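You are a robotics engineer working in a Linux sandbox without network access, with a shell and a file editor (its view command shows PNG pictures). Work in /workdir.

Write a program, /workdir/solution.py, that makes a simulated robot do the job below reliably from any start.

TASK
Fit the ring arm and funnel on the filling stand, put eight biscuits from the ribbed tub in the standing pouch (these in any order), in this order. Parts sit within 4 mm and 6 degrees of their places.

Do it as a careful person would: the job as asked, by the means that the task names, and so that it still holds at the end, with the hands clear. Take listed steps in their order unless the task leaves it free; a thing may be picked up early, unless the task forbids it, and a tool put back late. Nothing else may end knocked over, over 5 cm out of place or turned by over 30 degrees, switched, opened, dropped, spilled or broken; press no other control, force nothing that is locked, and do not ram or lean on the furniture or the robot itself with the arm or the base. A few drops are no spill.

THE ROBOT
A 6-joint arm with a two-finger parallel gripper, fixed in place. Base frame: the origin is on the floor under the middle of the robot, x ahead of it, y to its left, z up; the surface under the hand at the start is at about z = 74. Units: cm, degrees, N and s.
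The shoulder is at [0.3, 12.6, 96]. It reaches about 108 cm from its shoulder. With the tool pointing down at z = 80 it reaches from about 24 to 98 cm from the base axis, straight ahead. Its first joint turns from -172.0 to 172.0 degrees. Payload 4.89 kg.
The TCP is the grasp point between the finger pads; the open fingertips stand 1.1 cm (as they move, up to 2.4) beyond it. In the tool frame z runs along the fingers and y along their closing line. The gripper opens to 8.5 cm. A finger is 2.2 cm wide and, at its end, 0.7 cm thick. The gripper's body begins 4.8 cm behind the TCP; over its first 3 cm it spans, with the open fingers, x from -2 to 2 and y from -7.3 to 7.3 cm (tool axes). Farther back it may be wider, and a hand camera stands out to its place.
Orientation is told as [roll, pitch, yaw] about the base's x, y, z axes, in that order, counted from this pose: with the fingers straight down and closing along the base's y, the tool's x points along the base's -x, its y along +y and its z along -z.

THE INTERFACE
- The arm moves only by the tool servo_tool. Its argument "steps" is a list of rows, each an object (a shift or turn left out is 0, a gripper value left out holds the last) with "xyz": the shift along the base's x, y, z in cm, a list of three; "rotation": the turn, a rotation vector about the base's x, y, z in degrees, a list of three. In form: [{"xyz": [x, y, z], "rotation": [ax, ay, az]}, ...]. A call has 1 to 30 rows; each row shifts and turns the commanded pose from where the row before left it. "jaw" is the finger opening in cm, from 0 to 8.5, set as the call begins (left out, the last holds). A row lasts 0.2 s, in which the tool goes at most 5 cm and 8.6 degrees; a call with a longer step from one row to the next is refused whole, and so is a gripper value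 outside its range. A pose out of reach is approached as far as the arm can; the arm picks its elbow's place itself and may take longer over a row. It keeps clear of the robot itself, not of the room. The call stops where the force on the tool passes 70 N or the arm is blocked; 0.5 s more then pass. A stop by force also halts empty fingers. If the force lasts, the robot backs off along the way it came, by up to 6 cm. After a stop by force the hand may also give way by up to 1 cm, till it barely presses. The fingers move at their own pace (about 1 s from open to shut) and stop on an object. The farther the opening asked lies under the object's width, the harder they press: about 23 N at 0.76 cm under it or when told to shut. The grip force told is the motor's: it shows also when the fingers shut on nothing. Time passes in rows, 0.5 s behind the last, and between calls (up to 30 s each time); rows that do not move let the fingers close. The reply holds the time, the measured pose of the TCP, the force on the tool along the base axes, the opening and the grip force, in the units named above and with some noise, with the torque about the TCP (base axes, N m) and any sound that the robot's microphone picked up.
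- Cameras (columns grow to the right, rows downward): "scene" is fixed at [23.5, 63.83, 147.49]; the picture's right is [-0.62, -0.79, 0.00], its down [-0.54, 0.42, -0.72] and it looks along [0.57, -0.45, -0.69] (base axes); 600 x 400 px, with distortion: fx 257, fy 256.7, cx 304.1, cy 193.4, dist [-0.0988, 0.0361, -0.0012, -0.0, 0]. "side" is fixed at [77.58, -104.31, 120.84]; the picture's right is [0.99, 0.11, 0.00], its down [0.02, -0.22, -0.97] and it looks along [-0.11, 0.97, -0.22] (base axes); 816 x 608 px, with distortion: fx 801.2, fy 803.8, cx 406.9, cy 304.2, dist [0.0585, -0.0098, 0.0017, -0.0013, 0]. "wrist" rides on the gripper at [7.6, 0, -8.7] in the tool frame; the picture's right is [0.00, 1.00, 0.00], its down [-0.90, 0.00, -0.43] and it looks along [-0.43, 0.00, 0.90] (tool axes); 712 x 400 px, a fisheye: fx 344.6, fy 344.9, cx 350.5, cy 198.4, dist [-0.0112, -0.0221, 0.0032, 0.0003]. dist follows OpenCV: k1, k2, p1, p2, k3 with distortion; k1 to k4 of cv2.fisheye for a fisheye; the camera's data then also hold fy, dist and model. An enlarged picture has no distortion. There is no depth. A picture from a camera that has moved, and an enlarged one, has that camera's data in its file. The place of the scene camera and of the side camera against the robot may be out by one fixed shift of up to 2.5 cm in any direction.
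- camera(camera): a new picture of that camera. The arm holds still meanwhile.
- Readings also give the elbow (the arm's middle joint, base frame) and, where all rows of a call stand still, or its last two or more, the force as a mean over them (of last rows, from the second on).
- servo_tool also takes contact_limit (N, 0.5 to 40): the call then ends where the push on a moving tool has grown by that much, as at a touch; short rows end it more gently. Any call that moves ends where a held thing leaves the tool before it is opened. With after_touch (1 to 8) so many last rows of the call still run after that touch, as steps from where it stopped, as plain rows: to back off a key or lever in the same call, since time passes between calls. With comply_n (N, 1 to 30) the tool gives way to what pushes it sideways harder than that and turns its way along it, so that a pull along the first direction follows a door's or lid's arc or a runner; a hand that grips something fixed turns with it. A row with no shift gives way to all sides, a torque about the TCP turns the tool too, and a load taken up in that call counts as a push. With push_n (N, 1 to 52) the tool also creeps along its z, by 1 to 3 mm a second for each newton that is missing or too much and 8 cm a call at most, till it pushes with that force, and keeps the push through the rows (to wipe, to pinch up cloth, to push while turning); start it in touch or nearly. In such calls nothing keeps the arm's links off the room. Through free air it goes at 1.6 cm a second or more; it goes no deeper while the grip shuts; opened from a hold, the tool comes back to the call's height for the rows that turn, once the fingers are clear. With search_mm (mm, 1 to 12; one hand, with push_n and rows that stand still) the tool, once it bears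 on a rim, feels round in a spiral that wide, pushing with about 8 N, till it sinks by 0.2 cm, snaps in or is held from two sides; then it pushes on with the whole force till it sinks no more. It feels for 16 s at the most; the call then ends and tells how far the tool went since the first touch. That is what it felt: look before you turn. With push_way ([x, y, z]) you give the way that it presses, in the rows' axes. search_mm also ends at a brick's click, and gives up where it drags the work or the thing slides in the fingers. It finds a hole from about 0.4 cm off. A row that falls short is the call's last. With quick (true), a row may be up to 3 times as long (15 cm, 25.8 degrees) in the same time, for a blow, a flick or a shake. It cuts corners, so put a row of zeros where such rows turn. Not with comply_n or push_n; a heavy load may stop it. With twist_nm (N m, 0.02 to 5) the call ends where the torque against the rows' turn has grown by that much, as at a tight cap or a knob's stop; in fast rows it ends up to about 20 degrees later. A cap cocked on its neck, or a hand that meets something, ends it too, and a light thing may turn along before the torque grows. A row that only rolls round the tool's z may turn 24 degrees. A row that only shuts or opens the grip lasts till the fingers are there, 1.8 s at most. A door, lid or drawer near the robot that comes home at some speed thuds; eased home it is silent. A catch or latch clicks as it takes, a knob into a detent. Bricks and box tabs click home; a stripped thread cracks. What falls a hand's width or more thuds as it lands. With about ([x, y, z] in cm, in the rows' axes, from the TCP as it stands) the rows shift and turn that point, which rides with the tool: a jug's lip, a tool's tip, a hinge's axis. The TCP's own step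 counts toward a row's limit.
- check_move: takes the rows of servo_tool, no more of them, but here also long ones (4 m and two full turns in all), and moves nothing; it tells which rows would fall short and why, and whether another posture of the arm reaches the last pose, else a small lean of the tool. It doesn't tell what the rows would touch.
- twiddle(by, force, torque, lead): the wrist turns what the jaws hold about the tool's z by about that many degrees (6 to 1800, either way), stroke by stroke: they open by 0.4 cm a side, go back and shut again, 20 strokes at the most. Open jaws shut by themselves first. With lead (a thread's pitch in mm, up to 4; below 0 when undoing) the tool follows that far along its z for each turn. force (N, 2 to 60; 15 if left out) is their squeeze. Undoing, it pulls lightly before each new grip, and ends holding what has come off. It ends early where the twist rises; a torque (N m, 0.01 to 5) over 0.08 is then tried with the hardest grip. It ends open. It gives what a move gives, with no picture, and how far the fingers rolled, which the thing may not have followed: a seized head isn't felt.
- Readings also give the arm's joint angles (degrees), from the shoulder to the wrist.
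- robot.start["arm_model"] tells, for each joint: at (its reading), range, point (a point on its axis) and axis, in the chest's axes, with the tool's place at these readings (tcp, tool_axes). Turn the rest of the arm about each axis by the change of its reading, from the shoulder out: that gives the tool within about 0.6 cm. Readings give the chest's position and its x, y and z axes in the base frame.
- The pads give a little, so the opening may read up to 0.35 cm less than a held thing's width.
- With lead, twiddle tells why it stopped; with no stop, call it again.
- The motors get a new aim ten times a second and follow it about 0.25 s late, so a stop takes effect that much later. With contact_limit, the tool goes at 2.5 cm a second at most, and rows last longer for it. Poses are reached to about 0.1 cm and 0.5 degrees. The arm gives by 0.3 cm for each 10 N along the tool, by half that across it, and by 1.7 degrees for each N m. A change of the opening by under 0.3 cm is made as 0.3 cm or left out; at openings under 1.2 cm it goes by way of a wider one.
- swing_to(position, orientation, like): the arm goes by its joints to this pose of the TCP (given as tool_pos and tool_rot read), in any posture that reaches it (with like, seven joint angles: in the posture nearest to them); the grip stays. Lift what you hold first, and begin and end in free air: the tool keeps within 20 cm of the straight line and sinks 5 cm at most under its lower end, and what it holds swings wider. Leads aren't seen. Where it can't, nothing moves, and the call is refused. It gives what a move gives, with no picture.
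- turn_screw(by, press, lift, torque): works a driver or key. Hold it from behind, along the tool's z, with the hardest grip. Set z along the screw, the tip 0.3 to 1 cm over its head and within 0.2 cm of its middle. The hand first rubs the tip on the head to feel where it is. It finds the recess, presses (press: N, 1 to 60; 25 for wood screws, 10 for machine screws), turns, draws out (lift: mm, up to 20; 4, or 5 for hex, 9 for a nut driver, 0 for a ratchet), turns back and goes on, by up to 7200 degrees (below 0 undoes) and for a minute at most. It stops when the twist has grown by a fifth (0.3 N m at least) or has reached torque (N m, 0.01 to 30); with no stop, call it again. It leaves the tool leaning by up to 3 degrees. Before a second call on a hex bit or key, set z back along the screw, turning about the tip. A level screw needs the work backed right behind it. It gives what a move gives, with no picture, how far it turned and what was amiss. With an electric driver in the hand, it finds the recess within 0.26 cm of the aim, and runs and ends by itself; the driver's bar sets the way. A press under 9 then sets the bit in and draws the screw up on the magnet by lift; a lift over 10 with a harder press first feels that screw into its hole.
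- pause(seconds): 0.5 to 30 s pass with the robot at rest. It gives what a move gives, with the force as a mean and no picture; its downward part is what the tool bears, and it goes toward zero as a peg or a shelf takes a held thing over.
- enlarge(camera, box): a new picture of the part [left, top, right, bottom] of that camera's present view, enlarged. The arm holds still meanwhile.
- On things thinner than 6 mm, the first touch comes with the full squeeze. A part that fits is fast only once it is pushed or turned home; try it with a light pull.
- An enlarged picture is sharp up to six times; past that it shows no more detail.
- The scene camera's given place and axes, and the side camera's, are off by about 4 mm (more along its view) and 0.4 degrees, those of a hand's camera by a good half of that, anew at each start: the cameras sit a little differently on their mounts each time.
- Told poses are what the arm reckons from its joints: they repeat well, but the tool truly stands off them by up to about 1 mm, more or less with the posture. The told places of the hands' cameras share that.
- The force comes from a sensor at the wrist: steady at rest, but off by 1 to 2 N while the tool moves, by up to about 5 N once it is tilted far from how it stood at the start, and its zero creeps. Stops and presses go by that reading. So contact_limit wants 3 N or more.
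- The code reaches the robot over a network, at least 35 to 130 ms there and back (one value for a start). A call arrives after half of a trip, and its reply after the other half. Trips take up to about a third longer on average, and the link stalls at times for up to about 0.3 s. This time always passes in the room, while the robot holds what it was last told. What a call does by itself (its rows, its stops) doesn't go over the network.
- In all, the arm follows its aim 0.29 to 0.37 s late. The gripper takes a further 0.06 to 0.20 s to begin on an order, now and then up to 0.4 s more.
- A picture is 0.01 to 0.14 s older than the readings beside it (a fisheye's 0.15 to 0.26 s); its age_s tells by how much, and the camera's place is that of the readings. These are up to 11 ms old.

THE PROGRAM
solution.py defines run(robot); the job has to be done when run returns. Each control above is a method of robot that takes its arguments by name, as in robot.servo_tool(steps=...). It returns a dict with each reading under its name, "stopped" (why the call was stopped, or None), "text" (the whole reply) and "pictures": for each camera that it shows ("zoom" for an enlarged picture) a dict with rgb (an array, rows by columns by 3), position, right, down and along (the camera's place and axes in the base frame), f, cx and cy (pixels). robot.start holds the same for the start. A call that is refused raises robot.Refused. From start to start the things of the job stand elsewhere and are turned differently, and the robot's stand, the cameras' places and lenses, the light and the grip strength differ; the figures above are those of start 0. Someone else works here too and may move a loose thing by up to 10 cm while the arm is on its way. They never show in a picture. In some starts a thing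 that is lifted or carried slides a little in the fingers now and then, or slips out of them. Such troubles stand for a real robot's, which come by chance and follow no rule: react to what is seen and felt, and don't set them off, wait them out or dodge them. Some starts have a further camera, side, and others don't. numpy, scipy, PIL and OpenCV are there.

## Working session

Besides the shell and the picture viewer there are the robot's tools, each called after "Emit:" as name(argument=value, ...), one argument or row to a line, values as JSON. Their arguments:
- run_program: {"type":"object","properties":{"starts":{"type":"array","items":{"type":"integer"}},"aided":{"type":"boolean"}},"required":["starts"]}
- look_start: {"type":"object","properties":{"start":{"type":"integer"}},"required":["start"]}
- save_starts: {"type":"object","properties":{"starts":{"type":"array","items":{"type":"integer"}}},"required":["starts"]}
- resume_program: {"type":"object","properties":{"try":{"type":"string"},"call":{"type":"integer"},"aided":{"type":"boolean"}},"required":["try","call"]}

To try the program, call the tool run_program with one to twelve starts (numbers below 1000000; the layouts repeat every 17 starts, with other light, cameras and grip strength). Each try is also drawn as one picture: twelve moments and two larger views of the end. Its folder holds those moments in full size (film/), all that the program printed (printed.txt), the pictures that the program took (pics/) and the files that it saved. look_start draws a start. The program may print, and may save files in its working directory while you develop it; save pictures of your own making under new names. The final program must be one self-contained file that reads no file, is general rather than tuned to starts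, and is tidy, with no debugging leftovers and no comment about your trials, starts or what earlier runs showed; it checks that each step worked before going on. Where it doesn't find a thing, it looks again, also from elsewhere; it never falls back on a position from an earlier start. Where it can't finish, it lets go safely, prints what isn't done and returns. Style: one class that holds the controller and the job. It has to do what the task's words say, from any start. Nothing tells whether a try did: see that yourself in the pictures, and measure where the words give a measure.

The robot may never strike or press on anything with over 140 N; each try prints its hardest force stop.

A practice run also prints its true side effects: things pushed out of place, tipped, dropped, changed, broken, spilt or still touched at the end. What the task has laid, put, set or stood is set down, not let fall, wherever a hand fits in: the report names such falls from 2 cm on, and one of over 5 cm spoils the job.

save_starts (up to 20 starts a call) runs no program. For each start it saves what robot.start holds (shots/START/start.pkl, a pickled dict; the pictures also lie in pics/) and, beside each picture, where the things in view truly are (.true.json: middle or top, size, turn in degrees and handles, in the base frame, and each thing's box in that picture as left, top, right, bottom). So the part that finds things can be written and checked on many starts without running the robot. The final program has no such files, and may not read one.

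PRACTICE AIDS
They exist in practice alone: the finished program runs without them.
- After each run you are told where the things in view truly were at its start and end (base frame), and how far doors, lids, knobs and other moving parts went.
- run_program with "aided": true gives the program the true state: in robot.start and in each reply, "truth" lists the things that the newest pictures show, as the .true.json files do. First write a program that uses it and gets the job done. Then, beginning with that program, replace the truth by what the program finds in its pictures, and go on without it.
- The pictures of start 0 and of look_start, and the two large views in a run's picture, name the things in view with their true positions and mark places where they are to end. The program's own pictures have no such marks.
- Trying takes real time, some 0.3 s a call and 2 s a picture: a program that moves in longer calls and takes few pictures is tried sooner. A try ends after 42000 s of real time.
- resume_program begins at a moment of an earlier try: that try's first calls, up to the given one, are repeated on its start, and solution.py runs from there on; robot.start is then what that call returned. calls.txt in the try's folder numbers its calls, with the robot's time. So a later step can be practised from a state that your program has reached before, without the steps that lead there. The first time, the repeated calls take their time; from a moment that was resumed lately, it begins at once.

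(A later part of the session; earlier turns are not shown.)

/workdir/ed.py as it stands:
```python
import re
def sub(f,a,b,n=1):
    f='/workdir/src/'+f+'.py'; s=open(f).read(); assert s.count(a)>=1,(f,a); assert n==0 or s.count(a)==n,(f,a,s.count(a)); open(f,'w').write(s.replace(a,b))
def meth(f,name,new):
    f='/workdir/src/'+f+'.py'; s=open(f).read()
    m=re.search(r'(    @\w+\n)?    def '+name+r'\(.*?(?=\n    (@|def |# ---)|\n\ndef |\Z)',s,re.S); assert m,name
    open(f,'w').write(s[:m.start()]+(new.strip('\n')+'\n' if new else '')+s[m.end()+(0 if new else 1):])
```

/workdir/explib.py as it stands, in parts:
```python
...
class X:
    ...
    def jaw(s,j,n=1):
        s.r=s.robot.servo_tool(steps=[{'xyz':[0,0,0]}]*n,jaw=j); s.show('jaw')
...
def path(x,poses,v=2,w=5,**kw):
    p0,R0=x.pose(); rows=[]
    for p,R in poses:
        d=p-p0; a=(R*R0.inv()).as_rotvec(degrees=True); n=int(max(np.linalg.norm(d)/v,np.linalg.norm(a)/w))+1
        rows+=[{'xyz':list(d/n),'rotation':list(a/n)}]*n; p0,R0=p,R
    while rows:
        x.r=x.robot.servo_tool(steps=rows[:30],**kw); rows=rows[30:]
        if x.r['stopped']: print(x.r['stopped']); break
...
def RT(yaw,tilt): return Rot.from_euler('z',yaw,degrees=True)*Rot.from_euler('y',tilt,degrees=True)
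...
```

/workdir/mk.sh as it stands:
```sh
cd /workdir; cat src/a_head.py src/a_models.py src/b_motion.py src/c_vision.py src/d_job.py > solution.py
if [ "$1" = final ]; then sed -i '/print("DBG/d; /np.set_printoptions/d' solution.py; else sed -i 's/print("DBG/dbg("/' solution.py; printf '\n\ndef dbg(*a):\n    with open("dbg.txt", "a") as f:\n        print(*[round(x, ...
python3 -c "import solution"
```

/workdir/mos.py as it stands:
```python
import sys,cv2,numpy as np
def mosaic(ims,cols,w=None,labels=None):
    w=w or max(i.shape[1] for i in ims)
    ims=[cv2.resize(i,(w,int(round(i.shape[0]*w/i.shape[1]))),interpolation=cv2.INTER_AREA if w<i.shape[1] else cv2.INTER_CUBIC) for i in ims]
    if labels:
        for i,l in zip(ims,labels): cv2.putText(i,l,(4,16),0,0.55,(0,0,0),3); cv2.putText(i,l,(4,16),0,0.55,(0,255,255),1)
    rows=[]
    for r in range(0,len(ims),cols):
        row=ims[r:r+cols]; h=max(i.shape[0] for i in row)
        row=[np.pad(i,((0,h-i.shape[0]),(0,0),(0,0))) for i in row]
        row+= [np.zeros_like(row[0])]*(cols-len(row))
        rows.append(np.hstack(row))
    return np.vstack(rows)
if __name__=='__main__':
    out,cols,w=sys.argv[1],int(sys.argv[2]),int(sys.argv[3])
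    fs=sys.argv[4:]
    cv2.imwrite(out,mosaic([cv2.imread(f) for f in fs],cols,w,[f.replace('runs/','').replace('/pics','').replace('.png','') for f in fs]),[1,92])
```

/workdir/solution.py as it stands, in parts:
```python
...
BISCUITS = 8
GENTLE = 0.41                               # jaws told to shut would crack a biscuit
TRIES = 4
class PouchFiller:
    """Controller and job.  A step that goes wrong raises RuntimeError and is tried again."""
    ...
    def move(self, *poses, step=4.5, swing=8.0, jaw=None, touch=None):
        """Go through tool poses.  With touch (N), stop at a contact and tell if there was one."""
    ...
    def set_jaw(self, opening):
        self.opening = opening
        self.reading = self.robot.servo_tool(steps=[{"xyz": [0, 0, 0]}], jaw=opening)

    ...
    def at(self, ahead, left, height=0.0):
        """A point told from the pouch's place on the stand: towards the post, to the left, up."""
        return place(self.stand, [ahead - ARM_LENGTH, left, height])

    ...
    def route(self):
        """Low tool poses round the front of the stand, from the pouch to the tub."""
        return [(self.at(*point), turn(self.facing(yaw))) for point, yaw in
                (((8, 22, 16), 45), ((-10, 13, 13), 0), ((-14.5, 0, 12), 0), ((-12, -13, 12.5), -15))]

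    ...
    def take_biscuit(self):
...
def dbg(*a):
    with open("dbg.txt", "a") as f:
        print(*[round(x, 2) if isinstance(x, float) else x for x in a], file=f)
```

Emit:
run_program(
  starts=[43,44,45,46,47,48,49,50,51,52,53,54],
)

```text
start 43: the program ran to its end; ended at 335 s after 178 calls; force stops 0; side effects: fill pouch was pushed out of place; fill biscuit was dropped, not set down; biscuit was let fall 8 cm into its place; picture: runs/033_start43/film.png
truly, at the start (base frame, cm): ring arm middle [48.1, 22.4, 75.9], turned 77.0 degrees; wide funnel middle [67.7, 45.8, 78.3], turned -106.0 degrees; biscuit middle [88.4, -1.7, 76.3], turned -46.0 degrees; standing pouch middle [67.9, 19.8, 82.0]; biscuit middle [81.0, 0.5, 76.3], turned -46.0 degrees; biscuit middle [89.8, 8.5, 76.4], turned -45.0 degrees; biscuit middle [86.3, 6.4, 76.3], turned -56.0 degrees; biscuit middle [91.4, 1.1, 76.3], turned -46.0 degrees; biscuit middle [85.0, -3.9, 76.3], turned -57.0 degrees; biscuit middle [84.0, 3.0, 76.4], turned -45.0 degrees; biscuit middle [93.8, 4.3, 76.3], turned -57.0 degrees
truly, at the end (base frame, cm): ring arm middle [69.7, 21.6, 95.2], turned -45.0 degrees; wide funnel middle [67.9, 19.9, 95.2], turned -101.0 degrees; biscuit middle [65.0, 41.8, 74.4], turned 29.0 degrees; standing pouch middle [61.9, 45.7, 76.9]; biscuit middle [65.4, 41.5, 75.8], turned 65.0 degrees; biscuit middle [64.9, 41.5, 75.1], turned 32.0 degrees; biscuit middle [60.8, -3.3, 74.4], turned 89.0 degrees; biscuit middle [91.4, 1.1, 76.3], turned -46.0 degrees; biscuit middle [85.0, -3.9, 76.3], turned -57.0 degrees; biscuit middle [93.8, 4.3, 76.3], turned -57.0 degrees; biscuit middle [88.4, -1.7, 76.3], turned -46.0 degrees; ring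 rest middle [48.0, 26.9, 75.0], turned -51.0 degrees; ribbed tub middle [87.7, 2.4, 75.1], turned -47.0 degrees
truly, parts that move: light switch rocker turns from -7 (shut) to 7 (open) degrees: 7 at the start, 7 to 7 on the way, 7 at the end
put biscuit 4 in: stopped in row 17: the held thing left the tool; the commanded pose is now the measured one

start 44: the program ran to its end; ended at 570 s after 290 calls; force stops 0; side effects: fill pouch was pushed out of place; fill biscuit was dropped, not set down; biscuit was let fall 8 cm into its place; picture: runs/033_start44/film.png
truly, at the start (base frame, cm): ring arm middle [47.4, 27.9, 76.4], turned -53.0 degrees; wide funnel middle [69.7, 42.9, 78.3], turned 146.0 degrees; biscuit middle [80.8, -9.8, 76.3], turned -55.0 degrees; standing pouch middle [71.4, 16.3, 82.0]; biscuit middle [87.0, -4.6, 76.3], turned -44.0 degrees; biscuit middle [85.2, 2.8, 76.4], turned -43.0 degrees; biscuit middle [79.5, -2.9, 76.4], turned -43.0 degrees; biscuit middle [89.2, -1.3, 76.3], turned -55.0 degrees; biscuit middle [81.7, 0.6, 76.3], turned -54.0 degrees; biscuit middle [76.6, -5.6, 76.3], turned -44.0 degrees; biscuit middle [84.1, -7.4, 76.3], turned -44.0 degrees; ring rest middle [47.3, 27.8, 75.0], turned -53.0 degrees
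truly, at the end (base frame, cm): ring arm middle [73.3, 18.1, 95.2], turned -45.0 degrees; wide funnel middle [71.4, 16.3, 95.2], turned 146.0 degrees; biscuit middle [68.2, 38.3, 74.4], turned 23.0 degrees; standing pouch middle [65.7, 42.6, 77.0]; biscuit middle [68.0, 40.5, 75.1], turned 39.0 degrees; biscuit middle [66.7, 42.4, 74.4], turned 49.0 degrees; biscuit middle [69.5, 38.7, 75.6], turned 31.0 degrees; biscuit middle [67.4, 37.5, 75.1], turned 104.0 degrees; biscuit middle [65.3, 43.6, 74.9], turned 42.0 degrees; biscuit middle [65.4, 41.1, 75.5], turned 68.0 degrees; biscuit middle [55.7, 52.4, 74.3], turned 115.0 degrees; ring rest middle [47.3, 27.8, 75.0], turned -53.0 degrees
truly, parts that move: light switch rocker turns from -7 (shut) to 7 (open) degrees: 7 at the start, 7 to 7 on the way, 7 at the end
put biscuit 8 in: stopped in row 9: the held thing left the tool; the commanded pose is now the measured one

start 45: the program ran to its end; ended at 638 s after 321 calls; force stops 1, the hardest at 74 N; side effects: fill pouch was pushed out of place; fill pouch is still touched; picture: runs/033_start45/film.png
truly, at the start (base frame, cm): ring arm middle [50.3, 33.8, 76.4], turned -13.0 degrees; wide funnel middle [65.3, 50.9, 78.3], turned -144.0 degrees; biscuit middle [83.8, 9.1, 76.3], turned -69.0 degrees; standing pouch middle [71.4, 23.3, 82.0]; biscuit middle [87.7, 10.4, 76.4], turned -59.0 degrees; biscuit middle [84.0, 0.8, 76.3], turned -59.0 degrees; biscuit middle [90.6, 5.3, 76.3], turned -70.0 degrees; biscuit middle [77.3, 4.6, 76.3], turned -59.0 degrees; biscuit middle [80.2, -0.6, 76.3], turned -70.0 degrees; biscuit middle [87.5, 2.8, 76.3], turned -59.0 degrees; biscuit middle [80.8, 6.4, 76.4], turned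 -59.0 degrees
truly, at the end (base frame, cm): ring arm middle [73.3, 25.1, 95.2], turned -45.0 degrees; wide funnel middle [71.5, 23.2, 95.2], turned -146.0 degrees; biscuit middle [67.5, 45.1, 76.9], turned 56.0 degrees; standing pouch middle [69.3, 44.2, 81.9]; biscuit middle [69.9, 45.5, 74.4], turned 77.0 degrees; biscuit middle [67.7, 42.8, 74.7], turned 55.0 degrees; biscuit middle [71.1, 45.8, 75.2], turned 52.0 degrees; biscuit middle [70.3, 45.7, 75.8], turned 11.0 degrees; biscuit middle [70.3, 43.9, 76.0], turned 68.0 degrees; biscuit middle [67.1, 42.1, 75.4], turned 18.0 degrees; biscuit middle [68.1, 42.6, 76.2], turned -22.0 degrees; ring rest middle [50.3, 33.6, 75.0], turned -13.0 degrees; leaflet middle [97.0, 32.0, 87.3], turned -46.0 degrees; ribbed tub middle [84.3, 4.9, 75.1], turned -60.0 degrees
truly, parts that move: light switch rocker turns from -7 (shut) to 7 (open) degrees: 7 at the start, 7 to 7 on the way, 7 at the end
put the pouch back: stopped in row 11: the force on the tool passed its limit at 74 N (the readings are from after the stop); the commanded pose is now the measured one

start 46: the program ran to its end; ended at 676 s after 334 calls; force stops 0; side effects: fill biscuit broken; fill biscuit broken; picture: runs/033_start46/film.png
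truly, at the start (base frame, cm): ring arm middle [48.3, 25.9, 76.5], turned 94.0 degrees; wide funnel middle [66.9, 46.8, 78.3], turned 155.0 degrees; biscuit middle [84.8, 0.6, 76.4], turned -59.0 degrees; standing pouch middle [71.4, 16.3, 82.0]; biscuit middle [81.3, -1.2, 76.3], turned -59.0 degrees; biscuit middle [84.1, -6.4, 76.3], turned -70.0 degrees; biscuit middle [94.6, -0.5, 76.3], turned -70.0 degrees; biscuit middle [91.8, 4.5, 76.4], turned -59.0 degrees; biscuit middle [91.5, -3.1, 76.3], turned -59.0 degrees; biscuit middle [88.0, -5.1, 76.3], turned -59.0 degrees; biscuit middle [87.8, 3.3, 76.3], turned -70.0 degrees
truly, at the end (base frame, cm): ring arm middle [73.3, 18.1, 95.2], turned -45.0 degrees; wide funnel middle [71.5, 16.2, 95.1], turned 150.0 degrees; biscuit middle [72.5, 17.8, 77.0], turned -42.0 degrees; standing pouch middle [71.2, 16.4, 82.1]; biscuit middle [72.5, 16.9, 76.7], turned -63.0 degrees; biscuit middle [69.4, 18.0, 76.1], turned -42.0 degrees; biscuit middle [69.9, 16.4, 76.9], turned -24.0 degrees; biscuit middle [70.9, 15.4, 76.2], turned -67.0 degrees; biscuit middle [73.0, 14.2, 75.7], turned -15.0 degrees; biscuit middle [71.7, 15.1, 75.3], turned -56.0 degrees; biscuit middle [69.4, 17.6, 75.2], turned -95.0 degrees; leaflet middle [98.2, 26.7, 87.3], turned -42.0 degrees; ring rest middle [50.5, 24.8, 75.0], turned -47.0 degrees; ribbed tub middle [88.3, -1.0, 75.1], turned -61.0 degrees
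truly, parts that move: light switch rocker turns from -7 (shut) to 7 (open) degrees: 7 at the start, 7 to 7 on the way, 7 at the end

start 47: the program ran to its end; ended at 676 s after 334 calls; force stops 0; side effects: none; picture: runs/033_start47/film.png
truly, at the start (base frame, cm): ring arm middle [49.5, 20.6, 76.4], turned -27.0 degrees; wide funnel middle [71.5, 45.6, 78.3], turned 56.0 degrees; biscuit middle [80.5, -6.8, 76.3], turned -64.0 degrees; standing pouch middle [71.4, 16.3, 82.0]; biscuit middle [83.1, 3.3, 76.3], turned -64.0 degrees; biscuit middle [86.9, 4.9, 76.4], turned -53.0 degrees; biscuit middle [90.3, 0.2, 76.3], turned -64.0 degrees; biscuit middle [87.5, -2.7, 76.3], turned -53.0 degrees; biscuit middle [84.2, -5.0, 76.3], turned -53.0 degrees; biscuit middle [80.4, 0.3, 76.4], turned -53.0 degrees; biscuit middle [77.1, -1.9, 76.3], turned -53.0 degrees
truly, at the end (base frame, cm): ring arm middle [73.3, 18.1, 95.2], turned -45.0 degrees; wide funnel middle [71.5, 16.2, 95.2], turned 56.0 degrees; biscuit middle [70.8, 17.5, 76.3], turned -19.0 degrees; standing pouch middle [71.2, 16.3, 82.1]; biscuit middle [71.3, 16.5, 75.9], turned -66.0 degrees; biscuit middle [71.2, 15.5, 75.6], turned -17.0 degrees; biscuit middle [72.6, 14.0, 75.3], turned -25.0 degrees; biscuit middle [72.4, 15.7, 77.1], turned -9.0 degrees; biscuit middle [72.1, 17.1, 77.5], turned -11.0 degrees; biscuit middle [70.7, 19.0, 77.0], turned -58.0 degrees; biscuit middle [69.0, 18.6, 76.5], turned -166.0 degrees; leaflet middle [100.4, 24.8, 87.3], turned -56.0 degrees; ribbed tub middle [84.1, -0.9, 75.1], turned -54.0 degrees; ring rest middle [51.9, 21.9, 75.0], turned -38.0 degrees
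truly, parts that move: light switch rocker turns from -7 (shut) to 7 (open) degrees: 7 at the start, 7 to 7 on the way, 7 at the end

start 48: the program ran to its end; ended at 654 s after 337 calls; force stops 0; side effects: none; picture: runs/033_start48/film.png
truly, at the start (base frame, cm): ring arm middle [46.0, 31.2, 75.8], turned 51.0 degrees; wide funnel middle [63.9, 41.2, 78.3], turned -141.0 degrees; biscuit middle [87.1, 6.5, 76.3], turned -70.0 degrees; standing pouch middle [67.9, 19.8, 82.0]; biscuit middle [90.8, 0.1, 76.3], turned -59.0 degrees; biscuit middle [87.3, -1.9, 76.3], turned -59.0 degrees; biscuit middle [93.9, 2.7, 76.3], turned -70.0 degrees; biscuit middle [91.1, 7.7, 76.4], turned -59.0 degrees; biscuit middle [80.6, 2.0, 76.3], turned -59.0 degrees; biscuit middle [83.5, -3.2, 76.3], turned -70.0 degrees; biscuit middle [84.1, 3.8, 76.4], turned -59.0 degrees
truly, at the end (base frame, cm): ring arm middle [69.7, 21.6, 95.2], turned -45.0 degrees; wide funnel middle [68.0, 19.7, 95.2], turned -143.0 degrees; biscuit middle [69.1, 21.5, 77.1], turned -37.0 degrees; standing pouch middle [67.8, 19.7, 82.1]; biscuit middle [69.3, 20.3, 76.4], turned -73.0 degrees; biscuit middle [68.9, 18.3, 76.1], turned -22.0 degrees; biscuit middle [66.2, 21.1, 75.2], turned -165.0 degrees; biscuit middle [70.7, 17.7, 77.1], turned 19.0 degrees; biscuit middle [67.0, 21.7, 76.0], turned -11.0 degrees; biscuit middle [69.1, 19.3, 76.2], turned -57.0 degrees; biscuit middle [68.5, 17.2, 76.3], turned -42.0 degrees; ring rest middle [47.0, 26.0, 75.0], turned -43.0 degrees; leaflet middle [99.8, 28.3, 87.3], turned -44.0 degrees; ribbed tub middle [87.6, 2.2, 75.1], turned -60.0 degrees

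start 49: the program ran to its end; ended at 666 s after 349 calls; force stops 0; side effects: none; picture: runs/033_start49/film.png
truly, at the start (base frame, cm): ring arm middle [30.9, 31.7, 75.5], turned -101.0 degrees; wide funnel middle [59.6, 45.0, 78.3], turned -55.0 degrees; biscuit middle [86.0, 5.1, 76.3], turned -66.0 degrees; standing pouch middle [60.8, 19.8, 82.0]; biscuit middle [76.0, -1.7, 76.3], turned -66.0 degrees; biscuit middle [78.9, 8.3, 76.3], turned -65.0 degrees; biscuit middle [79.8, 0.0, 76.3], turned -55.0 degrees; biscuit middle [83.1, 2.2, 76.3], turned -55.0 degrees; biscuit middle [72.7, 3.2, 76.3], turned -55.0 degrees; biscuit middle [82.7, 9.8, 76.4], turned -54.0 degrees; biscuit middle [76.1, 5.3, 76.4], turned -54.0 degrees
truly, at the end (base frame, cm): ring arm middle [62.6, 21.6, 95.2], turned -45.0 degrees; wide funnel middle [60.8, 19.8, 95.2], turned -56.0 degrees; biscuit middle [61.2, 20.5, 77.1], turned -58.0 degrees; standing pouch middle [60.3, 19.5, 82.1]; biscuit middle [59.4, 17.8, 77.0], turned -111.0 degrees; biscuit middle [59.1, 20.9, 76.1], turned -57.0 degrees; biscuit middle [58.2, 21.5, 75.3], turned -92.0 degrees; biscuit middle [62.6, 19.7, 77.1], turned -43.0 degrees; biscuit middle [60.0, 18.3, 75.2], turned 32.0 degrees; biscuit middle [61.6, 18.3, 76.0], turned -55.0 degrees; biscuit middle [60.3, 21.0, 76.3], turned -95.0 degrees; leaflet middle [91.8, 27.7, 87.3], turned -41.0 degrees; ring rest middle [40.0, 28.5, 75.0], turned -29.0 degrees; ribbed tub middle [79.7, 4.1, 75.1], turned -56.0 degrees
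truly, parts that move: light switch rocker turns from -7 (shut) to 7 (open) degrees: 7 at the start, 7 to 7 on the way, 7 at the end

start 50: the program ran to its end; ended at 557 s after 294 calls; force stops 0; side effects: fill pouch was pushed out of place; fill biscuit was dropped, not set down; biscuit was let fall 11 cm into its place; picture: runs/033_start50/film.png
truly, at the start (base frame, cm): ring arm middle [41.3, 26.2, 76.4], turned -47.0 degrees; wide funnel middle [59.0, 44.2, 78.3], turned -21.0 degrees; biscuit middle [81.4, -3.8, 76.3], turned -53.0 degrees; standing pouch middle [64.3, 16.3, 82.0]; biscuit middle [80.9, 3.7, 76.4], turned -53.0 degrees; biscuit middle [74.5, -8.0, 76.3], turned -64.0 degrees; biscuit middle [77.1, 2.1, 76.3], turned -64.0 degrees; biscuit middle [74.4, -0.9, 76.4], turned -53.0 degrees; biscuit middle [71.1, -3.1, 76.3], turned -53.0 degrees; biscuit middle [84.2, -1.0, 76.3], turned -64.0 degrees; biscuit middle [78.2, -6.2, 76.3], turned -53.0 degrees; ring rest middle [44.0, 29.6, 75.0], turned -72.0 degrees
truly, at the end (base frame, cm): ring arm middle [66.1, 18.1, 95.2], turned -45.0 degrees; wide funnel middle [64.2, 16.4, 95.1], turned -20.0 degrees; biscuit middle [61.0, 38.0, 74.4], turned 23.0 degrees; standing pouch middle [58.9, 42.7, 76.9]; biscuit middle [63.6, 39.3, 76.0], turned -44.0 degrees; biscuit middle [60.1, 37.4, 75.8], turned 15.0 degrees; biscuit middle [60.5, 41.7, 75.1], turned 10.0 degrees; biscuit middle [62.9, 39.1, 75.4], turned 30.0 degrees; biscuit middle [61.9, 38.3, 75.0], turned -8.0 degrees; biscuit middle [59.8, 41.9, 74.5], turned 45.0 degrees; biscuit middle [57.9, 26.4, 74.3], turned 82.0 degrees; ring rest middle [44.0, 29.6, 75.0], turned -72.0 degrees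; leaflet middle [93.4, 26.2, 87.3], turned -41.0 degrees
truly, parts that move: light switch rocker turns from -7 (shut) to 7 (open) degrees: 7 at the start, 7 to 7 on the way, 7 at the end
put biscuit 8 in: stopped in row 27: the held thing left the tool; the commanded pose is now the measured one

start 51: the program ran to its end; ended at 237 s after 126 calls; force stops 0; side effects: fill pouch was pushed out of place; fill biscuit was dropped, not set down; biscuit was let fall 6 cm into its place; picture: runs/033_start51/film.png
truly, at the start (base frame, cm): ring arm middle [45.0, 25.7, 75.9], turned 36.0 degrees; wide funnel middle [66.8, 44.3, 78.3], turned -45.0 degrees; biscuit middle [84.8, -2.7, 76.4], turned -83.0 degrees; standing pouch middle [67.9, 12.7, 82.0]; biscuit middle [81.5, -9.6, 76.3], turned -83.0 degrees; biscuit middle [76.8, -3.5, 76.4], turned -83.0 degrees; biscuit middle [85.3, -8.5, 76.3], turned -94.0 degrees; biscuit middle [77.5, -10.0, 76.3], turned -83.0 degrees; biscuit middle [73.4, -9.7, 76.3], turned -94.0 degrees; biscuit middle [80.7, -2.2, 76.3], turned -93.0 degrees; biscuit middle [72.8, -3.7, 76.3], turned -83.0 degrees
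truly, at the end (base frame, cm): ring arm middle [69.7, 14.5, 95.2], turned -45.0 degrees; wide funnel middle [67.9, 12.9, 95.2], turned -45.0 degrees; biscuit middle [65.3, 34.2, 74.5], turned 14.0 degrees; standing pouch middle [63.3, 38.9, 76.8]; biscuit middle [67.7, -7.1, 74.3], turned 136.0 degrees; biscuit middle [76.8, -3.5, 76.4], turned -83.0 degrees; biscuit middle [85.3, -8.4, 76.3], turned -94.0 degrees; biscuit middle [77.5, -10.0, 76.3], turned -83.0 degrees; biscuit middle [73.4, -9.7, 76.3], turned -94.0 degrees; biscuit middle [72.8, -3.7, 76.3], turned -83.0 degrees; biscuit middle [81.5, -9.6, 76.3], turned -83.0 degrees; ribbed tub middle [79.4, -6.3, 75.1], turned -84.0 degrees; ring rest middle [45.1, 23.2, 75.0], turned -50.0 degrees; leaflet middle [94.8, 25.7, 87.3], turned -39.0 degrees
truly, parts that move: light switch rocker turns from -7 (shut) to 7 (open) degrees: 7 at the start, 7 to 7 on the way, 7 at the end
put biscuit 2 in: stopped in row 19: the held thing left the tool; the commanded pose is now the measured one

start 52: the program ran to its end; ended at 626 s after 318 calls; force stops 0; side effects: none; picture: runs/033_start52/film.png
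truly, at the start (base frame, cm): ring arm middle [50.4, 25.6, 76.0], turned -164.0 degrees; wide funnel middle [67.1, 43.2, 78.3], turned 83.0 degrees; biscuit middle [85.5, 2.5, 76.3], turned -37.0 degrees; standing pouch middle [75.0, 19.8, 82.0]; biscuit middle [82.4, -4.9, 76.3], turned -27.0 degrees; biscuit middle [93.2, 2.9, 76.3], turned -38.0 degrees; biscuit middle [92.0, -0.9, 76.3], turned -27.0 degrees; biscuit middle [88.1, 5.6, 76.4], turned -26.0 degrees; biscuit middle [90.1, -4.5, 76.3], turned -27.0 degrees; biscuit middle [84.4, -1.5, 76.4], turned -26.0 degrees; biscuit middle [87.6, -7.7, 76.3], turned -38.0 degrees
truly, at the end (base frame, cm): ring arm middle [76.8, 21.6, 95.2], turned -45.0 degrees; wide funnel middle [75.0, 19.7, 95.2], turned 81.0 degrees; biscuit middle [75.3, 21.7, 77.1], turned -39.0 degrees; standing pouch middle [74.5, 19.7, 82.1]; biscuit middle [75.6, 17.5, 75.2], turned -79.0 degrees; biscuit middle [72.3, 20.8, 75.2], turned -86.0 degrees; biscuit middle [72.2, 21.7, 76.6], turned -54.0 degrees; biscuit middle [75.5, 19.1, 76.9], turned -48.0 degrees; biscuit middle [75.4, 19.3, 76.0], turned -31.0 degrees; biscuit middle [75.3, 17.4, 75.8], turned -27.0 degrees; biscuit middle [72.7, 21.4, 75.9], turned -120.0 degrees; leaflet middle [103.6, 25.2, 87.3], turned -46.0 degrees; ring rest middle [54.6, 27.8, 75.0], turned -45.0 degrees; ribbed tub middle [88.1, -0.9, 75.1], turned -28.0 degrees
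truly, parts that move: light switch rocker turns from -7 (shut) to 7 (open) degrees: 7 at the start, 7 to 7 on the way, 7 at the end

start 53: the program ran to its end; ended at 674 s after 321 calls; force stops 0; side effects: none; picture: runs/033_start53/film.png
truly, at the start (base frame, cm): ring arm middle [40.7, 34.3, 75.9], turned -129.0 degrees; wide funnel middle [63.1, 43.6, 78.3], turned 98.0 degrees; biscuit middle [79.4, 0.1, 76.3], turned -41.0 degrees; standing pouch middle [64.3, 16.3, 82.0]; biscuit middle [73.2, -10.2, 76.3], turned -41.0 degrees; biscuit middle [70.4, -3.8, 76.4], turned -29.0 degrees; biscuit middle [74.5, 3.1, 76.4], turned -29.0 degrees; biscuit middle [75.9, -7.1, 76.3], turned -30.0 degrees; biscuit middle [71.7, 0.1, 76.3], turned -40.0 degrees; biscuit middle [68.2, -7.1, 76.3], turned -30.0 degrees; biscuit middle [78.0, -3.6, 76.3], turned -30.0 degrees; ring rest middle [44.7, 31.1, 75.0], turned -39.0 degrees; light switch rocker middle [66.1, 73.2, 124.3], turned to 7.0 degrees (shut -7.0, open 7.0)
truly, at the end (base frame, cm): ring arm middle [66.2, 18.1, 95.2], turned -45.0 degrees; wide funnel middle [64.3, 16.3, 95.2], turned 100.0 degrees; biscuit middle [65.8, 17.3, 77.0], turned -48.0 degrees; standing pouch middle [63.7, 16.1, 82.1]; biscuit middle [63.0, 17.7, 75.2], turned -143.0 degrees; biscuit middle [65.1, 13.7, 76.5], turned -117.0 degrees; biscuit middle [66.0, 15.9, 76.7], turned -69.0 degrees; biscuit middle [65.6, 14.7, 76.5], turned -71.0 degrees; biscuit middle [62.3, 17.8, 76.1], turned -82.0 degrees; biscuit middle [62.6, 15.3, 76.3], turned -44.0 degrees; biscuit middle [61.4, 17.5, 76.7], turned -53.0 degrees; leaflet middle [94.3, 26.0, 87.3], turned -48.0 degrees; ribbed tub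 middle [74.2, -3.4, 75.1], turned -31.0 degrees; ring rest middle [44.7, 31.1, 75.0], turned -39.0 degrees
truly, parts that move: light switch rocker turns from -7 (shut) to 7 (open) degrees: 7 at the start, 7 to 7 on the way, 7 at the end

start 54: the program ran to its end; ended at 654 s after 318 calls; force stops 0; side effects: none; picture: runs/033_start54/film.png
truly, at the start (base frame, cm): ring arm middle [46.0, 17.3, 75.8], turned 14.0 degrees; wide funnel middle [70.1, 35.6, 78.3], turned -157.0 degrees; biscuit middle [80.2, -12.0, 76.4], turned -21.0 degrees; standing pouch middle [71.4, 9.2, 82.0]; biscuit middle [80.9, -8.0, 76.3], turned -32.0 degrees; biscuit middle [87.8, -10.8, 76.3], turned -21.0 degrees; biscuit middle [84.0, -17.9, 76.3], turned -32.0 degrees; biscuit middle [88.6, -6.9, 76.3], turned -32.0 degrees; biscuit middle [86.2, -14.5, 76.3], turned -21.0 degrees; biscuit middle [83.3, -4.6, 76.4], turned -21.0 degrees; biscuit middle [78.6, -15.6, 76.3], turned -21.0 degrees
truly, at the end (base frame, cm): ring arm middle [73.3, 11.0, 95.2], turned -45.0 degrees; wide funnel middle [71.4, 9.3, 95.2], turned -156.0 degrees; biscuit middle [69.0, 10.7, 76.3], turned -34.0 degrees; standing pouch middle [70.4, 9.1, 82.1]; biscuit middle [71.4, 8.9, 75.1], turned 32.0 degrees; biscuit middle [69.0, 10.0, 75.6], turned -29.0 degrees; biscuit middle [72.2, 6.9, 75.4], turned 7.0 degrees; biscuit middle [72.3, 7.0, 76.1], turned 51.0 degrees; biscuit middle [72.3, 6.7, 76.8], turned 0.0 degrees; biscuit middle [71.2, 10.4, 76.6], turned -34.0 degrees; biscuit middle [69.4, 12.0, 76.7], turned -52.0 degrees; leaflet middle [101.5, 19.9, 87.3], turned -49.0 degrees; ring rest middle [51.9, 16.6, 75.0], turned -40.0 degrees; ribbed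 tub middle [83.9, -11.1, 75.1], turned -22.0 degrees
truly, parts that move: light switch rocker turns from -7 (shut) to 7 (open) degrees: 7 at the start, 7 to 7 on the way, 7 at the end
```

```bash
cd /workdir; for s in 43 44 45 46 47 48 49 50 51 52 53 54; do echo -n "$s max $(grep grasp runs/033_start$s/dbg.txt | head -1 | awk '{print $3}'): "; grep -A1 "^ tub" runs/033_start$s/dbg.txt | grep grasp | awk '{printf "%s/%s ", $2,$3}'; echo; grep trouble runs/033_start$s/dbg.txt | sed 's/.*measured one//'; done; grep -v state runs/033_start45/dbg.txt | tail -7 | cut -c1-200; python3 mos.py v/a.jpg 3 520 $(for s in 43 44 50 51 45; do ls runs/033_start$s/pics/*.png | tail -1; done) $(ls runs/033_start45/film/* | tail -1)
```

```text
43 max 20.7: 0.61/5.6 0.58/5.0 0.61/4.8 0.58/5.3 
 334.1 [54.46 15.85 86.57] 0.32 0.1 None True
44 max 20.7: 0.6/5.3 0.57/4.9 0.6/5.0 0.52/4.2 0.57/4.8 0.57/5.0 0.57/4.6 0.57/4.3 
 568.5 [58.07 55.78 83.72] 0.31 0.0 None True
45 max 34.3: 0.59/9.2 0.56/7.9 0.56/31.4 0.53/31.7 0.56/31.9 0.48/31.4 0.53/8.2 0.56/8.4 
 636.4 [63.34 40.23 86.41] 0.59 33.2 None True
46 max 35.6: 0.44/32.4 0.54/8.5 0.54/9.2 0.54/9.8 0.54/9.3 0.48/33.0 0.41/31.7 0.54/8.4 
47 max 29.9: 0.61/7.9 0.55/7.7 0.55/7.4 0.52/7.2 0.49/26.8 0.52/6.3 0.52/7.0 0.55/7.8 
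48 max 35.2: 0.58/32.2 0.58/32.5 0.61/8.8 0.51/31.9 0.58/9.1 0.58/32.3 0.48/32.2 0.51/31.6 
49 max 30.8: 0.59/7.8 0.56/7.3 0.59/7.4 0.56/28.8 0.56/8.1 0.56/29.3 0.56/7.8 0.53/28.3 
50 max 23.3: 0.55/5.5 0.55/5.4 0.6/6.1 0.48/4.9 0.55/5.8 0.53/5.6 0.53/4.5 0.55/5.2 
 555.6 [53.85 40.98 90.  ] 0.32 0.0 thud True
51 max 38.3: 0.56/9.8 0.53/9.5 
 235.9 [59.5   1.21 85.96] 0.31 0.0 None True
52 max 27.5: 0.59/7.5 0.56/6.8 0.59/6.6 0.56/6.2 0.59/7.1 0.56/7.0 0.56/6.3 0.56/6.5 
53 max 35.0: 0.59/8.8 0.55/8.7 0.59/8.9 0.48/31.9 0.55/32.6 0.48/31.8 0.53/32.3 0.55/8.8 
54 max 21.4: 0.61/5.4 0.58/5.1 0.58/20.3 0.5/4.6 0.58/4.7 0.58/5.1 0.58/5.0 0.58/5.2 
 step put the pouch back 612.9
 score 0.64
 label [ 0.25 -0.34  0.    0.    0.    6.85] 0.64 0.74
 score 0.57
 label [ 0.23 -0.35 -0.05  0.44 -0.56  6.47] 0.57 0.67
 grasp 0.15 33.6
 trouble stopped in row 11: the force on the tool passed its limit at 74 N (the readings are from after the stop); the commanded pose is now the measured one 636.4 [63.34 40.23 86.41] 0.59 33.2 None T
```

View /workdir/v/a.jpg

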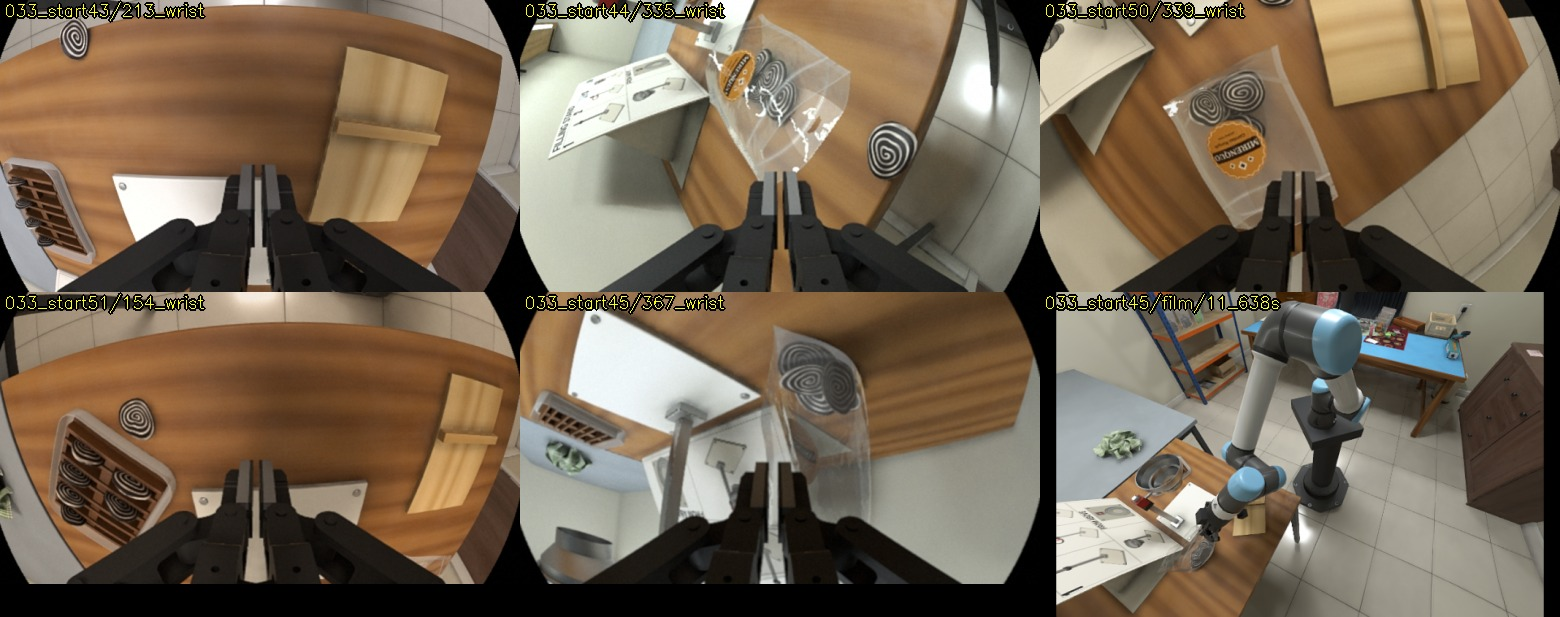

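```bash
cd /workdir && cat > res.py <<'E'
"""res.py RUN STEPTEXT [nth]: appends resumed() with the state at that step; prints the call to resume from"""
import sys,re
d='runs/'+sys.argv[1]; L=open(d+'/dbg.txt').read().split('\n')
i=[k for k,l in enumerate(L) if l.startswith(' step') and sys.argv[2] in l][int(sys.argv[3]) if len(sys.argv)>3 else 0]
t=float(L[i].split()[-1]); st=L[i+1][7:]
C=[l.split() for l in open(d+'/calls.txt') if l[0].isdigit()]
n=max(int(c[0]) for c in C if float(c[1])<=t+.01)
if n<len(C) and [c for c in C if int(c[0])==n+1][0][3] in('enlarge','camera'): n+=1
print(L[i],'call',n)
open('solution.py','a').write(f"""

def resumed(robot):
    np.set_printoptions(precision=2, suppress=True, linewidth=170)
    p=PouchFiller(robot)
    for k,v in {st}.items(): setattr(p,k,[tuple(s) for s in v] if k=='slots' else np.array(v) if isinstance(v,list) else v)
    if 'wrist' not in robot.start['pictures']: robot.start['pictures'].update(robot.camera(camera='wrist')['pictures'])
    return p
def zoom(p,P,rad,cam='scene'):
    k=p.robot.start['pictures'].get(cam) or p.robot.start['pictures'].setdefault(cam,p.robot.camera(camera=cam)['pictures'][cam])
    q=np.array([k['right'],k['down'],k['along']])@(P-np.array(k['position'])); u=q[:2]/q[2]*k['f']+[k['cx'],k['cy']]; h=rad/q[2]*k['f']
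    return p.robot.enlarge(camera=cam,box=[int(v) for v in (*(u-h),*(u+h))])
def inhand(p):
    pos,rot=p.tool; T=[t for t in p.robot.camera(camera='wrist')['truth'] if t['name']=='biscuit']
    t=min(T,key=lambda t:np.linalg.norm(t['centre']-pos)); return np.round(rot.inv().apply(t['centre']-pos),2).tolist(),p.reading['grip_width'],p.reading['finger_force']
""")
E
sh mk.sh; python3 res.py 033_start51 "biscuit 2"; cat >> solution.py <<'E'
def run(robot):
    p=resumed(robot); p.take_biscuit(); print(p.reading['clock'],inhand(p))
    for w in p.route()[::-1]+p.route()[1:]+p.route()[::-1][1:]:
        try: p.move(w,step=4)
        except RuntimeError as e: print(e, p.reading['clock']); return
        print(p.reading['clock'],inhand(p))
E
```

```text
 step put biscuit 2 in 216.1 call 115
```

Emit:
resume_program(
  try="033_start51",
  call=115,
  aided=true,
)

```text
start 51: the program ran to its end; ended at 236 s after 13 calls; force stops 0; side effects: fill pouch was pushed out of place; fill biscuit was dropped, not set down; biscuit was let fall 8 cm into its place; picture: runs/034_start51/film.png
truly, at the start (base frame, cm): ring arm middle [45.0, 25.7, 75.9], turned 36.0 degrees; wide funnel middle [66.8, 44.3, 78.3], turned -45.0 degrees; biscuit middle [84.8, -2.7, 76.4], turned -83.0 degrees; standing pouch middle [67.9, 12.7, 82.0]; biscuit middle [81.5, -9.6, 76.3], turned -83.0 degrees; biscuit middle [76.8, -3.5, 76.4], turned -83.0 degrees; biscuit middle [85.3, -8.5, 76.3], turned -94.0 degrees; biscuit middle [77.5, -10.0, 76.3], turned -83.0 degrees; biscuit middle [73.4, -9.7, 76.3], turned -94.0 degrees; biscuit middle [80.7, -2.2, 76.3], turned -93.0 degrees; biscuit middle [72.8, -3.7, 76.3], turned -83.0 degrees
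truly, at the end (base frame, cm): ring arm middle [69.7, 14.5, 95.2], turned -45.0 degrees; wide funnel middle [67.9, 12.9, 95.2], turned -45.0 degrees; biscuit middle [65.3, 34.2, 74.5], turned 14.0 degrees; standing pouch middle [63.3, 38.9, 76.8]; biscuit middle [66.1, -4.6, 74.4], turned 95.0 degrees; biscuit middle [76.8, -3.5, 76.4], turned -83.0 degrees; biscuit middle [85.3, -8.4, 76.3], turned -94.0 degrees; biscuit middle [77.5, -10.0, 76.3], turned -83.0 degrees; biscuit middle [73.4, -9.7, 76.3], turned -94.0 degrees; biscuit middle [72.8, -3.7, 76.3], turned -83.0 degrees; biscuit middle [81.5, -9.6, 76.3], turned -83.0 degrees; ribbed tub middle [79.4, -6.3, 75.1], turned -84.0 degrees; ring rest middle [45.1, 23.2, 75.0], turned -50.0 degrees; leaflet middle [94.8, 25.7, 87.3], turned -39.0 degrees
truly, parts that move: light switch rocker turns from -7 (shut) to 7 (open) degrees: 7 at the start, 7 to 7 on the way, 7 at the end
231.6 ([0.34, 0.09, -3.37], 0.56, 9.4)
235.4 ([4.22, -1.21, -10.24], 0.28, 0.1)
stopped in row 1: the held thing left the tool; the commanded pose is now the measured one 236.2
```

```bash
cd /workdir && sed -i 's/^GENTLE = 0.41/GENTLE = 0/' solution.py && grep -n "^GENTLE" solution.py
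```

```text
133:GENTLE = 0                               # jaws told to shut would crack a biscuit
```

Emit:
resume_program(
  try="033_start51",
  call=115,
  aided=true,
)

```text
start 51: the program ran to its end; ended at 252 s after 30 calls; force stops 0; side effects: fill biscuit broken; fill pouch was pushed out of place; fill biscuit is still touched; picture: runs/035_start51/film.png
truly, at the start (base frame, cm): ring arm middle [45.0, 25.7, 75.9], turned 36.0 degrees; wide funnel middle [66.8, 44.3, 78.3], turned -45.0 degrees; biscuit middle [84.8, -2.7, 76.4], turned -83.0 degrees; standing pouch middle [67.9, 12.7, 82.0]; biscuit middle [81.5, -9.6, 76.3], turned -83.0 degrees; biscuit middle [76.8, -3.5, 76.4], turned -83.0 degrees; biscuit middle [85.3, -8.5, 76.3], turned -94.0 degrees; biscuit middle [77.5, -10.0, 76.3], turned -83.0 degrees; biscuit middle [73.4, -9.7, 76.3], turned -94.0 degrees; biscuit middle [80.7, -2.2, 76.3], turned -93.0 degrees; biscuit middle [72.8, -3.7, 76.3], turned -83.0 degrees
truly, at the end (base frame, cm): ring arm middle [69.7, 14.5, 95.2], turned -45.0 degrees; wide funnel middle [67.9, 12.9, 95.2], turned -45.0 degrees; biscuit middle [65.3, 34.2, 74.5], turned 14.0 degrees; standing pouch middle [63.3, 38.9, 76.8]; biscuit middle [58.0, 34.4, 86.6], turned 87.0 degrees; biscuit middle [76.8, -3.5, 76.4], turned -83.0 degrees; biscuit middle [85.3, -8.4, 76.3], turned -94.0 degrees; biscuit middle [77.5, -10.0, 76.3], turned -83.0 degrees; biscuit middle [73.4, -9.7, 76.3], turned -94.0 degrees; biscuit middle [72.8, -3.7, 76.3], turned -83.0 degrees; biscuit middle [81.5, -9.6, 76.3], turned -83.0 degrees; ring rest middle [45.1, 23.2, 75.0], turned -50.0 degrees; leaflet middle [94.8, 25.7, 87.3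], turned -39.0 degrees
truly, parts that move: light switch rocker turns from -7 (shut) to 7 (open) degrees: 7 at the start, 7 to 7 on the way, 7 at the end
231.7 ([0.37, 0.06, -3.43], 0.43, 33.8)
235.5 ([0.34, 0.02, -3.39], 0.43, 33.8)
237.1 ([0.36, -0.01, -3.36], 0.43, 34.2)
238.7 ([0.27, 0.0, -3.42], 0.43, 33.9)
240.9 ([0.3, 0.05, -3.36], 0.43, 34.1)
242.9 ([0.29, 0.01, -3.4], 0.43, 34.0)
244.5 ([0.3, 0.03, -3.35], 0.43, 34.3)
246.1 ([0.34, 0.06, -3.48], 0.43, 34.5)
247.7 ([0.35, 0.02, -3.37], 0.43, 33.8)
249.3 ([0.34, -0.05, -3.32], 0.43, 34.4)
251.4 ([0.35, -0.04, -3.45], 0.43, 34.8)
```

```bash
cd /workdir && cat explib.py > solution.py; cat >> solution.py <<'E'
def run(robot):
    x=X(robot); x.show=lambda t='':None
    T=np.array([83.87,-.73,74]); R=RT(-54.49,0); at=lambda a,b,z:T+R.apply([a,b,z])
    a,b=-4.1,6.1
    x.jaw(2.8); path(x,[(at(a,b,9),R),(at(a,b,5.8),R)],v=1)
    wob=[{'xyz':[0,0,.01]},{'xyz':[0,0,-.01]}]
    for name,rows in (('one',[{'xyz':[0,0,0]}]),('still6',[{'xyz':[0,0,0]}]*6),('wobble2',wob),('wobble8',wob*4)):
        for pre in (2.8,2.0,1.3):
            out=[]
            for j in (.4,.35,.3,.25,.2):
                x.jaw(pre); w=x.r['grip_width']; t=x.r['clock']; r1=robot.servo_tool(steps=rows,jaw=j); r=robot.pause(seconds=1)
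                out.append(f"{w}>{j}: {r1['grip_width']}/{r1['finger_force']} t{r1['clock']-t:.1f} {r['finger_force']}")
            print(name,' | '.join(out))
E
```

```text
(no output)
```

Emit:
resume_program(
  try="025_start30",
  call=90,
)

```text
start 30: the program ran to its end; ended at 454 s after 182 calls; force stops 0; side effects: fill biscuit broken; fill pouch was pushed out of place; fill biscuit is still touched; picture: runs/036_start30/film.png
truly, at the start (base frame, cm): ring arm middle [49.5, 20.6, 76.4], turned -27.0 degrees; wide funnel middle [71.5, 45.6, 78.3], turned 56.0 degrees; biscuit middle [80.5, -6.8, 76.3], turned -64.0 degrees; standing pouch middle [71.4, 16.3, 82.0]; biscuit middle [83.1, 3.3, 76.3], turned -64.0 degrees; biscuit middle [86.9, 4.9, 76.4], turned -53.0 degrees; biscuit middle [90.3, 0.2, 76.3], turned -64.0 degrees; biscuit middle [87.5, -2.7, 76.3], turned -53.0 degrees; biscuit middle [84.2, -5.0, 76.3], turned -53.0 degrees; biscuit middle [80.4, 0.3, 76.4], turned -53.0 degrees; biscuit middle [77.1, -1.9, 76.3], turned -53.0 degrees
truly, at the end (base frame, cm): ring arm middle [73.3, 18.1, 95.2], turned -45.0 degrees; wide funnel middle [71.4, 16.3, 95.2], turned 56.0 degrees; biscuit middle [80.5, -6.7, 76.3], turned -64.0 degrees; standing pouch middle [66.7, 42.8, 76.8]; biscuit middle [83.1, 3.3, 76.3], turned -63.0 degrees; biscuit middle [87.3, 4.9, 76.5], turned -52.0 degrees; biscuit middle [90.2, 0.2, 76.3], turned -64.0 degrees; biscuit middle [87.5, -2.7, 76.3], turned -53.0 degrees; biscuit middle [84.2, -5.0, 76.3], turned -53.0 degrees; biscuit middle [80.4, 0.2, 76.4], turned -52.0 degrees; biscuit middle [77.1, -1.9, 76.3], turned -53.0 degrees; ribbed tub middle [84.0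, -0.9, 75.1], turned -54.0 degrees; leaflet middle [100.4, 24.8, 87.3], turned -56.0 degrees; ring rest middle [51.9, 21.9, 75.0], turned -38.0 degrees; tea towel middle [109.9, -28.7, 76.3], its own corners [[107.1, -17.1, 77.4], [100.3, -26.5, 74.1], [112.8, -32.5, 79.8], [121.2, -26.4, 74.5]], 26% lying open
one 2.86>0.4: 0.54/10.2 t1.3 10.2 | 2.79>0.35: 0.48/37.7 t2.0 37.4 | 2.79>0.3: 0.48/13.3 t1.3 13.5 | 2.79>0.25: 0.48/13.2 t1.5 13.7 | 2.79>0.2: 0.44/37.6 t2.2 37.6
one 2.01>0.4: 0.44/5.8 t1.3 5.6 | 2.01>0.35: 0.44/37.7 t1.7 37.2 | 2.01>0.3: 0.44/13.2 t1.3 12.8 | 2.01>0.25: 0.44/13.4 t1.3 13.5 | 2.01>0.2: 0.44/37.4 t2.0 37.4
one 1.29>0.4: 0.44/5.5 t1.2 5.4 | 1.29>0.35: 0.44/37.2 t1.5 37.3 | 1.29>0.3: 0.44/13.2 t1.3 13.2 | 1.29>0.25: 0.44/12.8 t1.1 13.7 | 1.29>0.2: 0.44/37.2 t1.3 37.1
still6 2.79>0.4: 0.44/5.3 t2.3 5.8 | 2.79>0.35: 0.44/37.3 t2.3 36.7 | 2.79>0.3: 0.44/12.9 t2.5 13.3 | 2.79>0.25: 0.44/13.1 t2.3 13.6 | 2.79>0.2: 0.44/37.1 t2.5 36.8
still6 2.01>0.4: 0.44/5.5 t2.3 5.0 | 2.01>0.35: 0.44/37.1 t2.9 37.4 | 2.01>0.3: 0.44/13.1 t2.3 13.5 | 2.01>0.25: 0.44/13.7 t2.4 13.1 | 2.01>0.2: 0.44/36.9 t2.3 37.2
still6 1.29>0.4: 0.44/5.7 t2.1 5.5 | 1.29>0.35: 0.44/37.1 t2.9 37.0 | 1.29>0.3: 0.44/13.5 t2.3 12.4 | 1.29>0.25: 0.44/13.1 t2.1 13.3 | 1.29>0.2: 0.44/37.1 t2.3 37.3
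wobble2 2.79>0.4: 0.44/6.1 t1.5 6.1 | 2.79>0.35: 0.44/37.3 t2.2 36.7 | 2.79>0.3: 0.44/13.8 t1.6 14.0 | 2.79>0.25: 0.44/13.4 t1.7 13.0 | 2.79>0.2: 0.44/37.0 t2.1 37.2
wobble2 2.01>0.4: 0.44/5.4 t1.5 5.6 | 2.01>0.35: 0.44/37.3 t1.9 37.4 | 2.01>0.3: 0.44/13.2 t1.5 13.4 | 2.01>0.25: 0.44/13.5 t1.5 13.2 | 2.01>0.2: 0.44/37.3 t1.5 37.3
wobble2 1.29>0.4: 0.44/4.9 t1.3 5.8 | 1.29>0.35: 0.44/37.2 t1.4 37.3 | 1.29>0.3: 0.44/13.1 t1.3 13.4 | 1.29>0.25: 0.44/13.4 t1.3 13.8 | 1.29>0.2: 0.44/37.3 t1.5 37.0
wobble8 2.79>0.4: 0.44/5.7 t2.9 5.6 | 2.79>0.35: 0.44/36.7 t3.1 37.4 | 2.79>0.3: 0.44/13.2 t2.9 13.0 | 2.79>0.25: 0.44/13.0 t2.9 12.9 | 2.79>0.2: 0.44/36.9 t2.9 38.0
wobble8 2.01>0.4: 0.44/5.4 t2.7 5.1 | 2.01>0.35: 0.44/37.3 t3.1 37.4 | 2.01>0.3: 0.44/13.4 t2.7 13.0 | 2.01>0.25: 0.44/13.0 t2.7 13.7 | 2.01>0.2: 0.44/37.4 t2.7 37.4
wobble8 1.29>0.4: 0.44/5.7 t2.5 5.6 | 1.29>0.35: 0.44/36.9 t2.6 37.1 | 1.29>0.3: 0.44/13.3 t2.5 13.0 | 1.29>0.25: 0.44/13.3 t2.7 12.7 | 1.29>0.2: 0.44/36.9 t2.5 37.1
```

```bash
cd /workdir && python3 - <<'E'
from ed import *
sub('a_models','GENTLE = 0.41  ','GENTLE = 0.25  ')
E
sh mk.sh; python3 res.py 033_start51 "biscuit 2"; cat >> solution.py <<'E'
def run(robot):
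    p=resumed(robot); p.set_jaw(0); p.set_jaw(2.8); p.take_biscuit(); print(p.reading['clock'],inhand(p))
    for w in p.route()[::-1]+p.route()[1:]:
        try: p.move(w,step=4)
        except RuntimeError as e: print(e, p.reading['clock']); return
        print(p.reading['clock'],inhand(p))
E
```

```text
 step put biscuit 2 in 216.1 call 115
```

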